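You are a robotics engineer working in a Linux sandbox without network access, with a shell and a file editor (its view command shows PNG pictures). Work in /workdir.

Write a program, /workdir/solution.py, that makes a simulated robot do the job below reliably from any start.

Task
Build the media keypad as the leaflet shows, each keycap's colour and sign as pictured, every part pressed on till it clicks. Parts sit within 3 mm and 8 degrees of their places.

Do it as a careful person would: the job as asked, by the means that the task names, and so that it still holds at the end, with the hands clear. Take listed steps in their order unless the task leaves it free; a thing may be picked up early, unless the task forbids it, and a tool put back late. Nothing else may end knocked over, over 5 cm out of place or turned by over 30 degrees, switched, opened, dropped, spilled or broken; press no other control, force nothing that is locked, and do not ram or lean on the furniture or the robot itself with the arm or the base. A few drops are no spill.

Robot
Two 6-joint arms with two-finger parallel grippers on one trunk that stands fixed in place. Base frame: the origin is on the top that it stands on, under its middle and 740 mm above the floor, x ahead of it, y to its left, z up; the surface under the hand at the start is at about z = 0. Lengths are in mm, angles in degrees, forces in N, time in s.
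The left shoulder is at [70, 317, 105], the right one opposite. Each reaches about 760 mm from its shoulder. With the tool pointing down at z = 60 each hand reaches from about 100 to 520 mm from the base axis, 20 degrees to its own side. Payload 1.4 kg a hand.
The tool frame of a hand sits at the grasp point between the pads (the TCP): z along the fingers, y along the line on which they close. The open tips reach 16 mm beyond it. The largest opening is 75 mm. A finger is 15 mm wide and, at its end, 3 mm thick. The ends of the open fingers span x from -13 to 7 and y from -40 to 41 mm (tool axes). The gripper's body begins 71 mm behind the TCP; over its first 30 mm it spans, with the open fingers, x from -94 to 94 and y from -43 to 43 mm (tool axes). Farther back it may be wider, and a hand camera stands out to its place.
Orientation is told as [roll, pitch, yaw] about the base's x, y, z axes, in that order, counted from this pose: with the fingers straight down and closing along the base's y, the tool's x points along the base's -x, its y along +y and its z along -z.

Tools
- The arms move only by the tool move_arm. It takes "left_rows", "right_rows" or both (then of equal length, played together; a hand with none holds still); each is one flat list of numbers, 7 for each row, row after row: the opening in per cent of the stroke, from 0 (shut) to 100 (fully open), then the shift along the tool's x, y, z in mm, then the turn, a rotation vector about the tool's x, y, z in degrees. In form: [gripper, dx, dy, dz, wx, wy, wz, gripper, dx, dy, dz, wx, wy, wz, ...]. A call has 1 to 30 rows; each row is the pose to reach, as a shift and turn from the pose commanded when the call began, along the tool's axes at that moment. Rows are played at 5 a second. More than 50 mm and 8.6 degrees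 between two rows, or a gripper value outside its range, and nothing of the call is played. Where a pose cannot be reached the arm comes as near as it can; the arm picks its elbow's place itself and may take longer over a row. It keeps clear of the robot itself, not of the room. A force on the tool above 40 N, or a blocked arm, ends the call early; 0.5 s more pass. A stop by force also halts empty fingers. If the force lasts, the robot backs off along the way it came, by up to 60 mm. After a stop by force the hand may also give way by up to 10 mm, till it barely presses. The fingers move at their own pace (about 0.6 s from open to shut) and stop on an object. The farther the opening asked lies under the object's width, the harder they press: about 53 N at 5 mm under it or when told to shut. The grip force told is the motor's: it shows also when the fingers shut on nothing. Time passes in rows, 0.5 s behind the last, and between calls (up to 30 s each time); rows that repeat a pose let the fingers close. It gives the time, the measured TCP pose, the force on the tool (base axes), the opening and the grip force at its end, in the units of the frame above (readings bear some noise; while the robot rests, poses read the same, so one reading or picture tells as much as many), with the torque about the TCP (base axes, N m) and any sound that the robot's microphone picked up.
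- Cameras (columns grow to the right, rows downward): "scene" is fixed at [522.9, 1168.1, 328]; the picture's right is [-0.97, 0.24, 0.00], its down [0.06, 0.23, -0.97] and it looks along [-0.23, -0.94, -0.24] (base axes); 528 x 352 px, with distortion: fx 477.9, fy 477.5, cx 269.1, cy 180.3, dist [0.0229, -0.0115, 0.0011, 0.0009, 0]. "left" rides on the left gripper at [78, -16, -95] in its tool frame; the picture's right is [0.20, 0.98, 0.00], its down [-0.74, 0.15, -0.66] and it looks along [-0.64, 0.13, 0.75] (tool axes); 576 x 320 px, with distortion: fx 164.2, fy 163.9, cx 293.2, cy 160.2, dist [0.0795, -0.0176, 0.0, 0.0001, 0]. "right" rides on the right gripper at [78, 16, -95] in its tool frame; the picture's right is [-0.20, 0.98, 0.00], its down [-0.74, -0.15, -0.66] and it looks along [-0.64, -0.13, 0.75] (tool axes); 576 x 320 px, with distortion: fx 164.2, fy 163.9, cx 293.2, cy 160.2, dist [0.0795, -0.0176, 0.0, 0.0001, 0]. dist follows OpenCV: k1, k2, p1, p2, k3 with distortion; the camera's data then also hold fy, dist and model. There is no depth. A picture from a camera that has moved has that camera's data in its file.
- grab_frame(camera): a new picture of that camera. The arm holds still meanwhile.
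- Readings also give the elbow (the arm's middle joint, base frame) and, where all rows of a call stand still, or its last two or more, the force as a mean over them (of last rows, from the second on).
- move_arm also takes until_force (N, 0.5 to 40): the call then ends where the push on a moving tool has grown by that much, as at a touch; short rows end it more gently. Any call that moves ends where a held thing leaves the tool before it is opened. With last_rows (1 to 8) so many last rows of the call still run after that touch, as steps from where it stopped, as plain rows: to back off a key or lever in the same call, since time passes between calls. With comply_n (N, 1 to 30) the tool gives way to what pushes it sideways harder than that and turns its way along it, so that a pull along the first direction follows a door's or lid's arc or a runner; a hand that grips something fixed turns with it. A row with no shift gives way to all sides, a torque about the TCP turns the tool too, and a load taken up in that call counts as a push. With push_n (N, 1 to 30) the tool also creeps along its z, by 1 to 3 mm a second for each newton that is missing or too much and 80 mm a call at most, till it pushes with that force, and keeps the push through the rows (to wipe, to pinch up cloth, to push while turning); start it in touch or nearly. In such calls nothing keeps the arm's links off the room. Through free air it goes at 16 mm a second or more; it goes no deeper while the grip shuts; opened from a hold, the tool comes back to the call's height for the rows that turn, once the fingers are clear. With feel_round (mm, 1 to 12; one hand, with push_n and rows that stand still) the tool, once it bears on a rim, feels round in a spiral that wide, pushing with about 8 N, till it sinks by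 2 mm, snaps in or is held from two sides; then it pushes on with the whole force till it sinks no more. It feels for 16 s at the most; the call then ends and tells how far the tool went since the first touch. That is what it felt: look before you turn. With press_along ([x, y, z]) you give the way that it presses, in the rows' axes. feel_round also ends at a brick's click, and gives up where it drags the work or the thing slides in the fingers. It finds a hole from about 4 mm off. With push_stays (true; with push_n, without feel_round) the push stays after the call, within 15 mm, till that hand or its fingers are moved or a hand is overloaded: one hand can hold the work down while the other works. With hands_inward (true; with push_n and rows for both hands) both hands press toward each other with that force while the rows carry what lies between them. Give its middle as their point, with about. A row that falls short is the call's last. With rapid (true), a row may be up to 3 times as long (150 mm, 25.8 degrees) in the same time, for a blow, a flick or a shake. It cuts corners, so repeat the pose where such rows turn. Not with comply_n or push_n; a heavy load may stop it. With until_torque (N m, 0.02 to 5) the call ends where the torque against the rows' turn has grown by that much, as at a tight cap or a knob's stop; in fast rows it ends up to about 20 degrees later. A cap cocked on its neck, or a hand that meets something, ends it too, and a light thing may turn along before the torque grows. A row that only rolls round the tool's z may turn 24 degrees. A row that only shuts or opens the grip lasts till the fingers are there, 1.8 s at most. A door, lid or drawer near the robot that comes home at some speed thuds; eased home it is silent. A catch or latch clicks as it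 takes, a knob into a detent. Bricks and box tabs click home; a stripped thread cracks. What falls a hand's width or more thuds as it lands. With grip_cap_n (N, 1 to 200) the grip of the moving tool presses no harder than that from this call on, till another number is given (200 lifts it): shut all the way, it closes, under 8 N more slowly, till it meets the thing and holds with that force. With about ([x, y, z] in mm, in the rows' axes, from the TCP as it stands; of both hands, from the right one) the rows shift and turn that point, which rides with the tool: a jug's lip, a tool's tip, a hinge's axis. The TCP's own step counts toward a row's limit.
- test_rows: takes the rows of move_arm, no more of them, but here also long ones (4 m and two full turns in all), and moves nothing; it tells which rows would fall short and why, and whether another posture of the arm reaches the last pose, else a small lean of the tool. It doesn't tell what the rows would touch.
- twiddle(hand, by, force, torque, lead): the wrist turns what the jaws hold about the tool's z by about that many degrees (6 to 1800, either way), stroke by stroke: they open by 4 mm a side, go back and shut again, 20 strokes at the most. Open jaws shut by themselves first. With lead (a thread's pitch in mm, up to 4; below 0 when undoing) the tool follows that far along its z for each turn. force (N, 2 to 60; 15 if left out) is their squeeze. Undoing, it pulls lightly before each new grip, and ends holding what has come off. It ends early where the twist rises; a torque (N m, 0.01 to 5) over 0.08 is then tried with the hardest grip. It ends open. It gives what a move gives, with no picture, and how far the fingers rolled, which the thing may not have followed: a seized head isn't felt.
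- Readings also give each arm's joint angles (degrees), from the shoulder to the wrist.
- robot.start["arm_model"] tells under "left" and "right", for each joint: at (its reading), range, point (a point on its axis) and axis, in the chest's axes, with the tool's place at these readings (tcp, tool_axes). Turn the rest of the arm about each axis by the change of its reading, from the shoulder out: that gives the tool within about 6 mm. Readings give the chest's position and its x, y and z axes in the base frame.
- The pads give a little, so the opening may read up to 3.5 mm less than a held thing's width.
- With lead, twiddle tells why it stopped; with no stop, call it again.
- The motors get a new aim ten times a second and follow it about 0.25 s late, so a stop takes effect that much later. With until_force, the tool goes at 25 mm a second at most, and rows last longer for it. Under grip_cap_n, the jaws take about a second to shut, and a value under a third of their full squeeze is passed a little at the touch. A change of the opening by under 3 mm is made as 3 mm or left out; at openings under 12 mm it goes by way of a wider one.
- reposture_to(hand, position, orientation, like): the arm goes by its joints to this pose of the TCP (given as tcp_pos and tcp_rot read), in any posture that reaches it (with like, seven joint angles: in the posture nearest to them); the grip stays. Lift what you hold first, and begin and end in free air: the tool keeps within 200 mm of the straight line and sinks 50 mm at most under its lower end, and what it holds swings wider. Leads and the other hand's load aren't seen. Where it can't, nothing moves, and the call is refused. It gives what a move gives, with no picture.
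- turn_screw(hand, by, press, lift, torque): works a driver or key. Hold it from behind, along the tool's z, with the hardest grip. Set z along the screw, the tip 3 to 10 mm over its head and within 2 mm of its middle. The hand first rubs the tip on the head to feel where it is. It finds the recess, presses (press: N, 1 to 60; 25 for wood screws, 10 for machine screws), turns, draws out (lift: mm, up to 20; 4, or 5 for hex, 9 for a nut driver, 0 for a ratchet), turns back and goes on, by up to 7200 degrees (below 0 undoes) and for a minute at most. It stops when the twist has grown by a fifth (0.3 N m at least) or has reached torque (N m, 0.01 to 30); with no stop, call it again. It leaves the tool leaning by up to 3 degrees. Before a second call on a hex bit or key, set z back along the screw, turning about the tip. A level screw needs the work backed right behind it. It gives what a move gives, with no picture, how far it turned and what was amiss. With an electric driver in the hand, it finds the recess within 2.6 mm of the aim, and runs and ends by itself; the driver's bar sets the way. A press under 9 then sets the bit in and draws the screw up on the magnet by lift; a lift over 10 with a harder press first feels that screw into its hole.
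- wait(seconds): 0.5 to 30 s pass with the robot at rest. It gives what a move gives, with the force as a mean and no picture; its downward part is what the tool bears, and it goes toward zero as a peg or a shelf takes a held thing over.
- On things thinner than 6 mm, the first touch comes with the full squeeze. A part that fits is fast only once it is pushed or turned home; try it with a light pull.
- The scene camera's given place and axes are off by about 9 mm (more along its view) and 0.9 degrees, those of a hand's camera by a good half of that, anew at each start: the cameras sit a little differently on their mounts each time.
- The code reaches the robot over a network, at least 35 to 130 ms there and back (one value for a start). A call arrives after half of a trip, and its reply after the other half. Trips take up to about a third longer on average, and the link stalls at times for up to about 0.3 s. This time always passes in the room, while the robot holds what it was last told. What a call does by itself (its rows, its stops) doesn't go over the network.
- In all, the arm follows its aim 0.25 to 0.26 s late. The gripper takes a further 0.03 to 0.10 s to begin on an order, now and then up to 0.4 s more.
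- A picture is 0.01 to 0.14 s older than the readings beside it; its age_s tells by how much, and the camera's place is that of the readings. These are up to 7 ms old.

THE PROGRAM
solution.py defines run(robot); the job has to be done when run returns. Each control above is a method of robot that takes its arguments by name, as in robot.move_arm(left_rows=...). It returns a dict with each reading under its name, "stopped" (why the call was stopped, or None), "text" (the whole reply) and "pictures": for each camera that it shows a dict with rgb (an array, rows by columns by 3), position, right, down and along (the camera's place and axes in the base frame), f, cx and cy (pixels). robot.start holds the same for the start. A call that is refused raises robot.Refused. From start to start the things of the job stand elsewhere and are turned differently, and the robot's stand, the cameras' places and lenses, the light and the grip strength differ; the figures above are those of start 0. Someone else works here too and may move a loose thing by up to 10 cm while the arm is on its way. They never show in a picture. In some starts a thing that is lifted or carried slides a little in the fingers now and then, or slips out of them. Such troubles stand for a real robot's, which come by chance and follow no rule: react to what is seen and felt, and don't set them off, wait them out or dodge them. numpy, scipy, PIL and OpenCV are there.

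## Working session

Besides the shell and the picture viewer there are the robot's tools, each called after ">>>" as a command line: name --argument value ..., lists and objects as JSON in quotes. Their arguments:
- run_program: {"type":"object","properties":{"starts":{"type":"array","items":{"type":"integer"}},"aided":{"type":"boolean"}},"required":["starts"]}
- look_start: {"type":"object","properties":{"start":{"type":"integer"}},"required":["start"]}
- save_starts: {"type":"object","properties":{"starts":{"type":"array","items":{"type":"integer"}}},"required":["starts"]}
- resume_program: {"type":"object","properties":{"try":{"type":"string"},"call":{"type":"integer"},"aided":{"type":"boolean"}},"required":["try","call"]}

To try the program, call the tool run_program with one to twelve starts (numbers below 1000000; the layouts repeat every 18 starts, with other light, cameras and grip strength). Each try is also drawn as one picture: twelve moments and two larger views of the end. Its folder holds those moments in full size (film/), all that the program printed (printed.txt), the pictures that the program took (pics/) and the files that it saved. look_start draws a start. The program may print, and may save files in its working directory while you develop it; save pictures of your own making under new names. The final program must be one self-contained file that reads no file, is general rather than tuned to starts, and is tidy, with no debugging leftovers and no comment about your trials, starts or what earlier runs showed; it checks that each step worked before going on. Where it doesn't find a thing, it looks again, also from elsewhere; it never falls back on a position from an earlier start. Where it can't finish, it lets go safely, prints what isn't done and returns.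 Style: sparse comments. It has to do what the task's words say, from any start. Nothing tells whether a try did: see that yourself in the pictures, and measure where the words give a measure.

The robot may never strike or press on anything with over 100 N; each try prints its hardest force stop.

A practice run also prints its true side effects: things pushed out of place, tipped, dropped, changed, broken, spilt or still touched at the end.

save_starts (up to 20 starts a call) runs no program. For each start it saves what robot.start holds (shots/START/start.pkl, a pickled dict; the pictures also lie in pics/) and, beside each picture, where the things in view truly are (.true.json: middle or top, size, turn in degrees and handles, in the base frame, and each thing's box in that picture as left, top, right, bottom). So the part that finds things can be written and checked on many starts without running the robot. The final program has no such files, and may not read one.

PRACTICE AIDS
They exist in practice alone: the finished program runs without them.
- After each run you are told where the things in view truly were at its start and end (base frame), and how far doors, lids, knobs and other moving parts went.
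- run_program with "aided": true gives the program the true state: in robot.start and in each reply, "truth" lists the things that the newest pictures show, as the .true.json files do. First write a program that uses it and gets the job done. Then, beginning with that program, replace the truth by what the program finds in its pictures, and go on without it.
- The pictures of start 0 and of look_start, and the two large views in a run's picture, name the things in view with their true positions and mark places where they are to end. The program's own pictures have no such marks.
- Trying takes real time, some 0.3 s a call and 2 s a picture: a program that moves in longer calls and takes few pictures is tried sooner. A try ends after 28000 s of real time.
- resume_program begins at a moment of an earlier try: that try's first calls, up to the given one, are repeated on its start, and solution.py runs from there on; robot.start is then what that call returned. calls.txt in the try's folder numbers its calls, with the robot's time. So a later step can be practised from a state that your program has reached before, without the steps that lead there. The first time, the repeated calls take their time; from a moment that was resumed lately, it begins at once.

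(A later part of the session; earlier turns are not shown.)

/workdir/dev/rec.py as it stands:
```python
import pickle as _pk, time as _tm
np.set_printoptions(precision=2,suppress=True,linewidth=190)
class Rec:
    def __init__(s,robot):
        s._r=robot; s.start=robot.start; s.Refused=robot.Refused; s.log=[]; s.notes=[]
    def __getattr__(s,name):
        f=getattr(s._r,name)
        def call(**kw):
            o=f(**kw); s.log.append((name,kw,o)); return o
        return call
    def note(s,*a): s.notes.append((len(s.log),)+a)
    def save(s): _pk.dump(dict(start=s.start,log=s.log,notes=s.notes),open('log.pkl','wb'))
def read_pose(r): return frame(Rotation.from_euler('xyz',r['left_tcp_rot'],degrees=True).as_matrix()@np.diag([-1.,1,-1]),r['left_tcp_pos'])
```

View /workdir/dev/v.png

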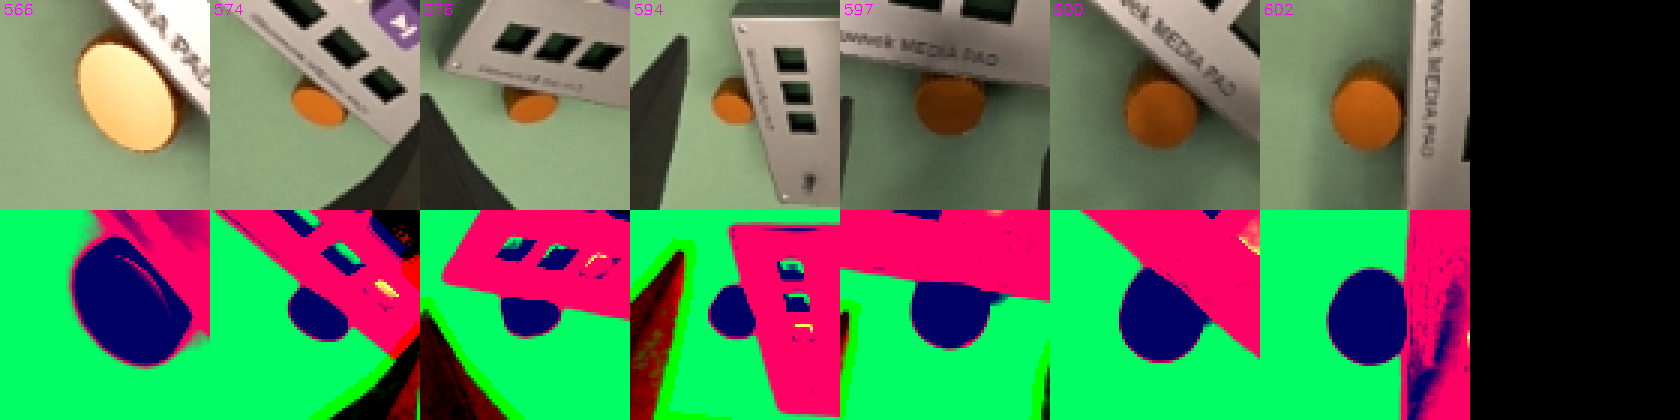

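```bash
cd /workdir; wc -l src/*; cat src/f_kinds.py
```

```text
   111 src/a_geom.py
   136 src/b_models.py
   221 src/c_fit.py
    66 src/d_arm.py
   137 src/d_view.py
   276 src/e_hand.py
   219 src/f_kinds.py
    36 src/f_things.py
   174 src/g_room.py
   230 src/h_survey.py
   201 src/i_plan.py
   408 src/j_job.py
     2 src/z_run.py
  2217 total
class Kind:
    """A sort of part. Its rests are (roll, pitch, how far off it still falls into that rest), the upright one first."""

    def __init__(self, name, model, looks, rests, core, tips, fold=1, foot=0.0, home=0, never=None, enough=0.3):
        self.name, self.model, self.fold, self.foot, self.never, self.enough = name, model, fold, foot, never, enough
        self.upper = Model([piece for piece in model.pieces if piece.high[2] > 0])
        self.low, self.high = model.corners.min(0), model.corners.max(0)
        self.middle, self.radius = (self.low + self.high) / 2, norm(self.high - self.low) / 2
        self.rests, self.home = [spin(roll, pitch, 0) for roll, pitch, _ in rests], spin(home, 0, 0)[2, :3]
        self.basins = [((spin(roll, pitch, 0) @ spin(0, 0, a))[2, :3], span)
                       for roll, pitch, span in rests for a in range(0, 360, 360 // fold) if span]
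        self.core, self.tips, self.marks = core, tips, model.pieces[2:] if name.endswith("keycap") else []
        # The hand's shadow lies unevenly on a held keycap, so its faces take their colours from the picture.
        shaded = self.marks and Piece(model.pieces[0].points.reshape(-1, 4, 3), "side", top="top")
        self.gripped = Model([shaded, *self.marks]) if shaded else self.upper
        self.signs = [[mark.moved(spin(0, 0, a)) for mark in self.marks] for a in range(0, 360, 90)]
        self.metal = "tray" if looks.keys() & {"grey", "white", "black"} else "dull"
        disc, ring = circle(9, 8, n=6), circle(9, 2 * self.radius + 10)
        self.probes = [(look, weight * sign, points) for look, weight in looks.items()
                       for sign, points in ((1, disc), (-1, ring))]

    def bottom(self, pose):
        return place(pose, self.model.corners)[:, 2].min()

    def centre(self, pose):
        return place(pose, self.middle)

    def sighted(self, pose, eye, spot, floor, sunk=False):
        """The pose shifted to lie on a floor, on the line of sight to a spot."""
        height = floor + self.centre(pose)[2] - (pose[2, 3] if sunk else self.bottom(pose))
        return shift(*eye + (spot - eye) * (height - eye[2]) / (spot[2] - eye[2]) - self.centre(pose)) @ pose

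    def settled(self, pose):
        """The pose it falls into when let go on the table, and a doubt that is under 1 where that is sure."""
        doubt, up = min(((angle(pose[2, :3], up) / span, up) for up, span in self.basins), key=lambda basin: basin[0])
        pose = nudge(pose, np.r_[0, 0, 0, swing(pose[:3, :3] @ up, Z)])
        return shift(0, 0, -self.bottom(pose)) @ pose, doubt

    def match(self, view, pose, signs):
        """How well each sign fits the part's top, from 0 to 1, and the top's contrast; None if it is hidden."""
        y, x = np.nonzero(view.outline([Piece([oblong(self.high[2], 0.58 * self.core[0])], "mask")], pose) * view.valid)
        eye = inverse(pose) @ view.pose
        if len(x) < 12 or eye[2, 3] < 0.25 * norm(eye[:3, 3]):
            return None
        taps = np.array([(*tap, 0) for tap in itertools.product(np.arange(-1.2, 1.3, 0.4), repeat=2)])
        weights = np.exp(-np.square(taps).sum(1))
        rays = (view.lens.rays[y, x, None] + taps / view.lens.f) @ eye[:3, :3].T
        spots = (eye[:3, 3] + rays * (self.high[2] - eye[2, 3]) / rays[..., 2:])[..., :2]
        slopes = np.linalg.qr(np.c_[np.ones(len(x)), spots.mean(1)])[0]
        plain = np.eye(len(x)) - slopes @ slopes.T
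        bright = view.rgb[y, x].mean(1)
        seen = plain @ bright
        slips = np.array(list(itertools.product(np.arange(-1.5, 1.6, 0.3), repeat=2)))
        cells, matches = np.clip(np.int32((spots + slips[:, None, None]) * 10 + 120), 0, 239), []
        for sign in signs:
            canvas = np.zeros((240, 240), np.int8)
            for mark in sign:
                shade = -1 if mark.paints[0] == "ink" else 1
                cv2.fillConvexPoly(canvas, np.int32(mark.points[:, :2] * 10 + 120), shade)
            drawn = canvas[cells[..., 1], cells[..., 0]] @ weights @ plain
            matches.append(max((drawn @ seen / (np.linalg.norm(drawn, axis=1) * norm(seen) + 1e-6)).max(), 0))
        return np.array(matches), seen.std() / bright.mean()

    def read(self, view, pose):
        """The evidence for a keycap's sign in each quarter turn, and how plainly any sign shows."""
        matches, contrast = self.match(view, pose, self.signs) or (np.zeros(4), None)
        plainness = 0.5 if contrast is None else ramp(matches.max(), 0.55, 0.75) * ramp(contrast, 0.03, 0.08)
        return np.log(1.01 / (1.01 - matches ** 2)), float(plainness)

    def righted(self, view, pose):
        """The pose of a keycap or the knob with that face up which shows: the top, or the one with the socket."""
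        flip = shift(*self.middle) @ spin(180, 0, 0) @ shift(*-self.middle)
        upright = pose if pose[2, 2] > 0 else pose @ flip
        seen = self.match(view, upright, [self.model.pieces[1:2]] + self.signs)
        if seen is None:
            return pose
        matches, contrast = seen
        return upright @ flip if matches[0] > max(0.55, *matches[1:]) and contrast > 0.08 else upright


SWITCH = Kind("switch", switch_model(), {"red": 1, "grey": 1, "other": 1}, [(0, 0, 32), (79, 0, 14), (113, 0, 14)],
              core=(15.6, 15.6, 2.8), tips=0.2, fold=4, foot=6.2)
CAPS = [Kind(colour + " keycap", cap_model(colour), {colour: 1},
             [(0, 0, 48), (108, 0, 12), (-108, 0, 12), (0, 108, 12), (0, -108, 12), (180, 0, 30)],
             core=(18, 18, 4.4), tips=2.0, never="red" if colour == "white" else None, enough=0.25)
        for colour in SIGNS]
DISPLAY = Kind("display", display_model(), {"black": 1, "other": 0.5},
               [(0, 0, 0), (25, 0, 43), (90, 0, 20), (-90, 0, 20), (-59, 0, 0), (180, 0, 25),
                (0, 90, 12), (0, -90, 12)],
               core=(34, 20, 9.8), tips=5.0, foot=6.6, home=15, enough=0.25)
KNOB = Kind("knob", knob_model(), {"copper": 1}, [(0, 0, 45), (90, 0, 18), (180, 0, 30)],
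            core=(22, 22, 13.3), tips=4.0, fold=24, enough=0.62)
KINDS = [SWITCH, *CAPS, DISPLAY, KNOB]


class Site:
    """A part's place in the case, with heights above it: where the part catches, below which it is surely inside,
    above which it has surely missed, where it meets the rim, where it clears its neighbours, and where it is aimed."""

    def __init__(self, name, kind, at, seat, heights, fine):
        self.name, self.kind, self.pose, self.at, self.fine = name, kind, shift(*at, seat), at, fine
        self.catch, self.inside, self.doubt, self.entry, self.clear, self.watch = heights
        self.pieces = [piece.moved(self.pose) for piece in kind.upper.pieces]
        beside = (at[0], at[1] - math.copysign(9, at[1]), kind.foot)
        self.bare = beside if kind.foot else (54, -36, 0) if kind is KNOB else (38, 12, 0)

    def holds(self, part, case):
        """Whether a part that was seen stands upright in this place."""
        seat = case @ self.pose
        pose = self.kind.sighted(part.pose, part.eye, part.centre, seat[2, 3] + 0.8, True)
        step = offset(pose, seat)
        return norm(step[:2]) < 2.8 and pose[2, 2] > 0.98 and abs(wrap(step[5], 360 / self.kind.fold)) < 10


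SITES = [Site(f"switch {i + 1}", SWITCH, at, 0.0, (1.7, 3.4, 3.4, 6.2, 8.7, 10.7), 0.6) for i, at in enumerate(HOLES)]
SITES += [Site(kind.name, kind, at, 6.6, (1.0, 1.9, 5.5, 3.7, 11.5, 13.5), 0.8) for kind, at in zip(CAPS, HOLES)]
SITES += [Site("display", DISPLAY, SLOT_BODY, 0.0, (5.0, 3.4, 6.1, 6.6, 9.5, 33), 0.45),
          Site("knob", KNOB, SHAFT, 1.0, (1.0, 5.3, 8.5, 10.2, 13, 15), 0.8)]


class Part:
    """A loose part, where it is thought to lie."""

    def __init__(self, kind, pose):
        self.kind, self.merit, self.votes = kind, 1.0, np.zeros(4)
        self.lay(pose)

    def lay(self, pose):
        self.pose, self.centre, self.block = pose, self.kind.centre(pose), prism(place(pose, self.kind.model.corners))

    def refine(self):
        return self


class Sighting(Part):
    """A part as one view shows it: the best of all the ways it could lie at a spot."""

    def __init__(self, kind, view, spot, floors, tumbled):
        self.kind, self.view, self.eye, self.leans, self.merit = kind, view, view.pose[:3, 3], False, 0
        self.spot, self.refined = spot, False
        self.rests, self.votes = kind.rests if tumbled or kind.foot else kind.rests[:1], np.zeros(4)
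        self.ground = ["table"] + ["orange"] * (kind is not KNOB)
        self.ground += [kind.metal] * any(height not in (0, HOLDER_HEIGHT) for height, _ in floors)
        self.around = spot + np.array(circle(-7, 2 * kind.radius + 10) + circle(9, 2 * kind.radius + 10))
        self.patches = {floor: Patch(view, self.model(floor), self.around, 1, self.ground) for floor in floors}
        trials = self.tried(self.rests[:1], 15)
        if self.merit < max(0.5, kind.enough):
            self.tried(self.rests[1:], 30, trials)

    def tried(self, rests, step, trials=()):
        """Slides the part over the picture in each way of lying, and takes the best."""
        kind, view, spot, trials = self.kind, self.view, self.spot, list(trials)
        reach = int(view.lens.f * 0.6 * kind.radius / norm(spot - self.eye)) + 1
        for (floor, patch), rest in itertools.product(self.patches.items(), rests):
            span = 360 // kind.fold if abs(rest[2, 2]) > 0.999 else 360
            for yaw in range(0, span, step) if rest[2, 2] > 0.999 or not floor[1] else ():
                pose = kind.sighted(spin(0, 0, yaw) @ rest, self.eye, spot, *floor)
                score, slid = patch.slide(pose, reach)
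                pose = kind.sighted(pose, self.eye, view.beneath(view.pixels(spot) + slid, spot[2]), *floor)
                trials.append((score, pose, floor))
        trials.sort(key=lambda trial: -trial[0])
        if trials:
            self.take(*trials[0][1:])
        return trials

    def model(self, floor):
        return self.kind.upper if floor[1] else self.kind.model

    def take(self, pose, floor):
        kind = self.kind
        self.lay(pose)
        self.floor, self.merit = floor, self.patches[floor].merit(pose)
        if kind.never:
            top = place(pose, circle(kind.high[2], 4))
            self.merit -= float(self.view.sample(self.view.looks[kind.never], top[None]).mean())

    def fit(self, pose, floor, tilt, plan):
        guess = self.kind.sighted(pose, self.eye, self.kind.centre(pose), *floor)
        fit = Fit(self.model(floor), [self.view], guess, (8, 8, 0.2 + tilt / 20, tilt, tilt, 30), plan,
                  around=self.around, ground=self.ground)
        fit.floor, fit.up = floor, guess[2, :3]
        fit.cost += 0.1 * fit.area * (fit.pose[2, 2] < 0.8) - 0.5 * fit.patches[0].slide(fit.pose, 0)[0]
        return fit

    def refine(self):
        """Fits the likeliest different poses closely, at rest and leaning."""
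        if self.refined:
            return self
        self.refined = True
        trials, chosen = self.tried(self.rests, 15), []
        for upright in (True, False):
            group = []
            for _, pose, floor in trials:
                if len(group) < 6 and (pose[2, 2] > 0.8) == upright and all(
                        floor != other or norm(offset(pose, near)[3:]) > 25 for near, other in group):
                    group.append((pose, floor))
            chosen += group
        fits = sorted((self.fit(*trial, 1, ((1, 8),)) for trial in chosen), key=lambda fit: fit.cost)
        resting = fits[0]
        for _ in range(2):
            fits = [self.fit(fit.pose, fit.floor, 15, ((1, 6),)) for fit in fits[:4]]
        leaning = min(fits, key=lambda fit: fit.cost)
        poised = self.kind is DISPLAY and resting.up[2] > 0.999 and not resting.floor[1]
        self.leans = poised or (leaning.cost < resting.cost - 0.12 * resting.area - 8
                                and angle(leaning.pose[2, :3], resting.pose[2, :3]) > 7)
        fit = leaning if self.leans else resting
        self.take(fit.pose, fit.floor)
        if not self.leans:
            level = nudge(fit.pose, np.r_[0, 0, 0, swing(fit.pose[:3, :3] @ fit.up, Z)])
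            self.lay(shift(*self.centre - self.kind.centre(level)) @ level)
        if not self.kind.foot and len(self.rests) > 1 and abs(self.pose[2, 2]) > 0.8:
            self.lay(self.kind.righted(self.view, self.pose))
        if self.kind.marks:
            votes, plainness = self.kind.read(self.view, self.pose)
            self.votes, self.merit = np.roll(votes, -votes.argmax()), self.merit * plainness
            self.lay(self.pose @ spin(0, 0, 90 * votes.argmax()))
        return self
```

```bash
cd /workdir; cat dev/t99.py; cat dev/lib.py; cat dev/mk.sh
```

```text
from lib import *
run='049_start298'; D=V.load(run); K=KNOB; ims=[]
P=dict(V.pics(run))
for c in [c for c in P if 564<c<603]:
    J,v=state(run,c,D); S=J.survey; S.dropped=True; view=S.cleared(v); eye=v.pose[:3,3]
    ca=S.places['case']; near=place(ca,place(inverse(shift(308,306,17)@spin(0,0,57)),[350,268,8]))
    if norm(near-eye)>300 or view.shows(near+np.array(circle(0,5)))<0.5: continue
    sc,pose=next(search([view],K.probes,near,20,2.5,[0])); spot=pose[:3,3]+9*Z; fl=S.room.floors(K,eye,spot)
    p=Sighting(K,view,spot,fl,True); m0=p.merit
    pt=p.patches[p.floor]; cov=1-pt.draw(p.pose)[1]; rim=(blur(cov,3.0)>0.03)&(blur(cov,1.0)<0.03)&pt.valid
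    own=pt.slide(p.pose,0)[0]/((cov*(0.3+0.7*pt.valid)).sum()+5); rm=(1-pt.bare)[rim].sum()/(rim.sum()+1)
    p.refine(); print(c,'hit %.2f'%sc,'plaus',S.plausible(view,spot,K),fl,p.floor,'merit %.2f own %.2f rim %.2f refined %.2f'%(m0,own,rm,p.merit),'tilt %d'%angle(p.pose[:3,2],Z))
    u=view.pixels(spot).astype(int); sl=np.s_[max(u[1]-35,0):u[1]+35,max(u[0]-35,0):u[0]+35]
    col=[view.rgb[sl],np.dstack([view.looks['dull'][sl]*255,view.looks['table'][sl]*255,view.valid[sl]*100])]
    ims.append(V.lab(cv2.resize(np.vstack(col).clip(0,255).astype(np.uint8),None,fx=3,fy=3,interpolation=0),c))
V.sheet(ims,8)
import os; os.environ["OPENBLAS_NUM_THREADS"]="1"
import sys,pickle,time
sys.path.insert(0,'/workdir/dev')
import view as V
for f in ('a_geom','b_models','c_fit','d_arm','d_view','e_hand','f_kinds','f_things','g_room','h_survey','i_plan','j_job'): exec(open(f'/workdir/src/{f}.py').read(),globals())
np.set_printoptions(precision=2,suppress=True,linewidth=170)
cv2.setNumThreads(1)
_l={}

class PView:
    def __init__(s,pic,pose=None):
        k=(pic['f'],pic['cx']); 
        if k not in _l: _l[k]=Lens(pic)
        s.lens=_l[k]; s.rgb=pic['rgb'].astype(np.float32)
        s.pose=frame(squared(np.c_[pic['right'],pic['down'],pic['along']]),pic['position']) if pose is None else pose
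        s.valid=np.ones(s.lens.shape,np.float32); s.ground=s.valid.copy(); s.light=1.0
    def pixels(s,P): return s.lens.project(place(inverse(s.pose),P))
def toolT(r): return frame(Rotation.from_euler('xyz',r['left_tcp_rot'],degrees=True).as_matrix()@np.diag([-1.,1,-1]),r['left_tcp_pos'])
def show(fit,k=4,i=0):
    p=fit.patches[i]; m,w,dr,_,_=p.compare(fit.pose)
    im=np.hstack([p.rgb,dr*(0.3+0.7*w[...,None]),128+2*m*w[...,None]]).clip(0,255).astype(np.uint8)
    return cv2.resize(im[::-1,::-1],None,fx=k,fy=k,interpolation=cv2.INTER_NEAREST)
def calibrate(build,g,groups,poses,free,rounds=5,soft=30,sig=1.0,rot=0.05,every=3,P0=None):
    """groups: list of lists of views sharing one pose; build(g) or build(g,view)"""
    g=np.array(g,float); g0=g.copy(); poses=list(poses); n=len(free); P0=P0 or list(poses)
    B=(lambda g,k:build(g,k)) if build.__code__.co_argcount==2 else (lambda g,k:build(g))
    for it in range(rounds):
        S=np.eye(n)/sig**2; b=(g0-g)[free]/sig**2; tot=0; back=[]
        for k,vs in enumerate(groups):
            H=np.zeros((n+6,n+6)); r=np.zeros(n+6)
            for v in vs:
                m=B(g,v); ms=[]
                for j in free:
                    gg=g.copy(); gg[j]+=0.1; ms.append(B(gg,v))
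                p=Patch(v,m,poses[k],7); e,w,_,_,cl=p.compare(poses[k]); use=(w>0)&(cl<0.995)
                J=[]
                for mm in ms:
                    p.model=mm; J.append((e-p.compare(poses[k])[0])[use]/0.1)
                p.model=m
                for j in range(6):
                    h=0.1 if j<3 else 0.1*57/m.radius
                    J.append((e-p.compare(nudge(poses[k],np.eye(6)[j]*h))[0])[use]/h)
                J=np.stack(J,-1); er=(e[use]**2).sum(1)/soft**2; W=1/(1+er)/NOISE**2
                JW=(J*W[:,None,None]).reshape(-1,n+6); H+=JW.T@J.reshape(-1,n+6); r+=JW.T@e[use].ravel(); tot+=np.log1p(er).sum()
            K=np.diag([.05]*3+[rot]*3); r[n:]+=K@offset(P0[k],poses[k])
            Hi=np.linalg.inv(H[n:,n:]+K); S+=H[:n,:n]-H[:n,n:]@Hi@H[n:,:n]; b+=r[:n]-H[:n,n:]@Hi@r[n:]; back.append((Hi,H[n:,:n],r[n:]))
        d=np.linalg.solve(S+0.5*np.eye(n),b)*1.3; g[free]+=d
        poses=[nudge(T,Hi@(1.3*r-Hc@d)) for T,(Hi,Hc,r) in zip(poses,back)]
        if it%every==0 or it==rounds-1: print(it,round(tot),g,flush=True)
    print('sd',np.sqrt(np.diag(np.linalg.inv(S))))
    return g,poses
def wire(v,m,T,k=4):
    im=cv2.resize(v.rgb.astype(np.uint8),None,fx=k,fy=k,interpolation=cv2.INTER_CUBIC)
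    for p in m.pieces:
        u=(v.pixels(place(T,p.points))+.5)*k-.5
        for a,b in p.edges: cv2.line(im,tuple(u[a].astype(int)),tuple(u[b].astype(int)),(255,0,0) if p.paints[0]!='mask' else (0,0,255))
    return im[::-1,::-1]
exec(open('/workdir/dev/rec.py').read())
LAY=pickle.load(open('/workdir/dev/layouts.pkl','rb'))
def tr(s,name,z=0): return [shift(o[1],o[2],z)@spin(0,0,o[4]) for o in LAY[s%18] if o[0]==name]
DOWN=spin(0,180,0); BIG=((8,6),(4,6),(2,5),(1,8))
class Replay:
    Refused=KeyError
    """walks a log, keeping a Hand's state"""
    def __init__(s,run):
        s.D=V.load(run); s.start=s.D['start']; s.h=Hand(s); s.i=0; s.tags={n[0]:n[1:] for n in s.D['notes']}
    def grab_frame(s,camera): return s.D['log'][s.i][2]
    def __iter__(s):
        for s.i,(n,k,o) in enumerate(s.D['log']):
            if n=='grab_frame':
                if 'left' in o['pictures']: yield s.i+1,s.tags.get(s.i+1,(None,))[0]
            elif 'left_tcp_pos' in o: s.h.note(o,s.h.q)
def repose(h,v):
    v.hand=h.gauge.hand(v.q,v.side); v.pose=v.hand@h.mount; return v
import glob
def TL(s):
    return LAY[s%18]
def surveyed(run):
    """Survey with all logged views; gauge learnt from case and holder; M maps truth to gauge frame"""
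    R=Replay(run); s=int(run.split('start')[1]); S=Survey(R); R.h=S.hand; S.truth={}; S.calls=[]
    for n,t in (('case','keypad case'),('holder','switch holder')): S.set(n,(tr(s,t) or [S.seek(n,[S.scene])])[0] if n=='case' else HOLD(s,R),50)
    for c,tag in R:
        v=S.look(); v.call=c; k=len(S.views)
        for t in R.D['log'][c-1][2].get('truth',[]):
            if k<14: S.truth.setdefault(t['name'],{})[tuple(np.round(np.array(t['centre'])/12))]=t
        if k<=4: S.measure('case',case_model(),CASE_HEIGHT,v)
        elif k<=7:
            if 'holder' not in S.gauge.marks:
                p=S.places['holder']; S.set('holder',p if abs(wrap(heading(p[:3,0])+135))<90 else p@spin(0,0,180))
            S.measure('holder',holder_model(),12,v)
    for v in S.views: S.hand.locate(v)
    S.M=level(S.gauge.mark('case')@inverse(tr(s,'keypad case',CASE_HEIGHT)[0]),0); S.s=s; S.run=run
    S.truth={k:list(v.values()) for k,v in S.truth.items()}
    return S
RUNS=[d.split('/')[-1] for d in sorted(glob.glob('/workdir/runs/01[67]_*'))]

def HOLD(s,R):
    for n,k,o in R.D['log']:
        for t in o.get('truth',[]):
            if t['name']=='switch holder': return shift(*t['centre'][:2],0)@spin(0,0,t['yaw'])
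class Halt(BaseException): pass
def rerun(run,upto):
    """runs the try's own program against its log, up to a call; gives its namespace and job"""
    D=V.load(run); ns={}; cwd=os.getcwd(); os.makedirs('/tmp/rr',exist_ok=True); os.chdir('/tmp/rr')
    exec(open(f'/workdir/runs/{run}/solution.py').read(),ns)
    class Fake:
        start=D['start']; Refused=Exception; i=0
        def __getattr__(s,name):
            def call(**k):
                if Fake.i>=upto: raise Halt
                Fake.i+=1; assert D['log'][Fake.i-1][0]==name,(Fake.i,name); return D['log'][Fake.i-1][2]
            return call
    try: ns['run'](Fake())
    except Halt: pass
    os.chdir(cwd); return ns,ns['_R'][0].job
def state(run,call,D=None):
    """the job as it stood at a picture, with today's code"""
    R=Replay.__new__(Replay); R.D=D or V.load(run); R.start=R.D['start']; J=Job(R); S=J.survey
    st=[n[2] for n in R.D['notes'] if n[1]=='state' and n[0]==call][0]; h=S.hand
    h.gauge.state,h.gauge.spread,h.gauge.marks=st['gauge']; h.mount=st['mount']; h.q,h.side,h.width=st['q'],st['side'],st['width']; h.balance=st['balance']
    S.seated=SITES[:0]+[s for s in SITES if s.name in st['seated']]; S.probes['case']=case_probes(min(len(S.seated),6)); S.green=st.get('green',S.green)
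    for n,p in st['places'].items(): S.set(n,p)
    K={k.name:k for k in KINDS}
    S.room.parts=[Part(K[n],p) for n,p in st['parts']]
    if st['held']: S.held=Held(K[st['held'][0]],st['held'][1])
    h.stay=lambda *a,**k: True
    R.i=call-1; v=S.look(); v.truth=R.D['log'][call-1][2].get('truth',[]); return J,v
#!/bin/bash
cd /workdir; cat src/[a-y]_*.py dev/rec.py dev/x0.py dev/$1.py > solution.py; python -c "compile(open('solution.py').read(),'s','exec')"
```

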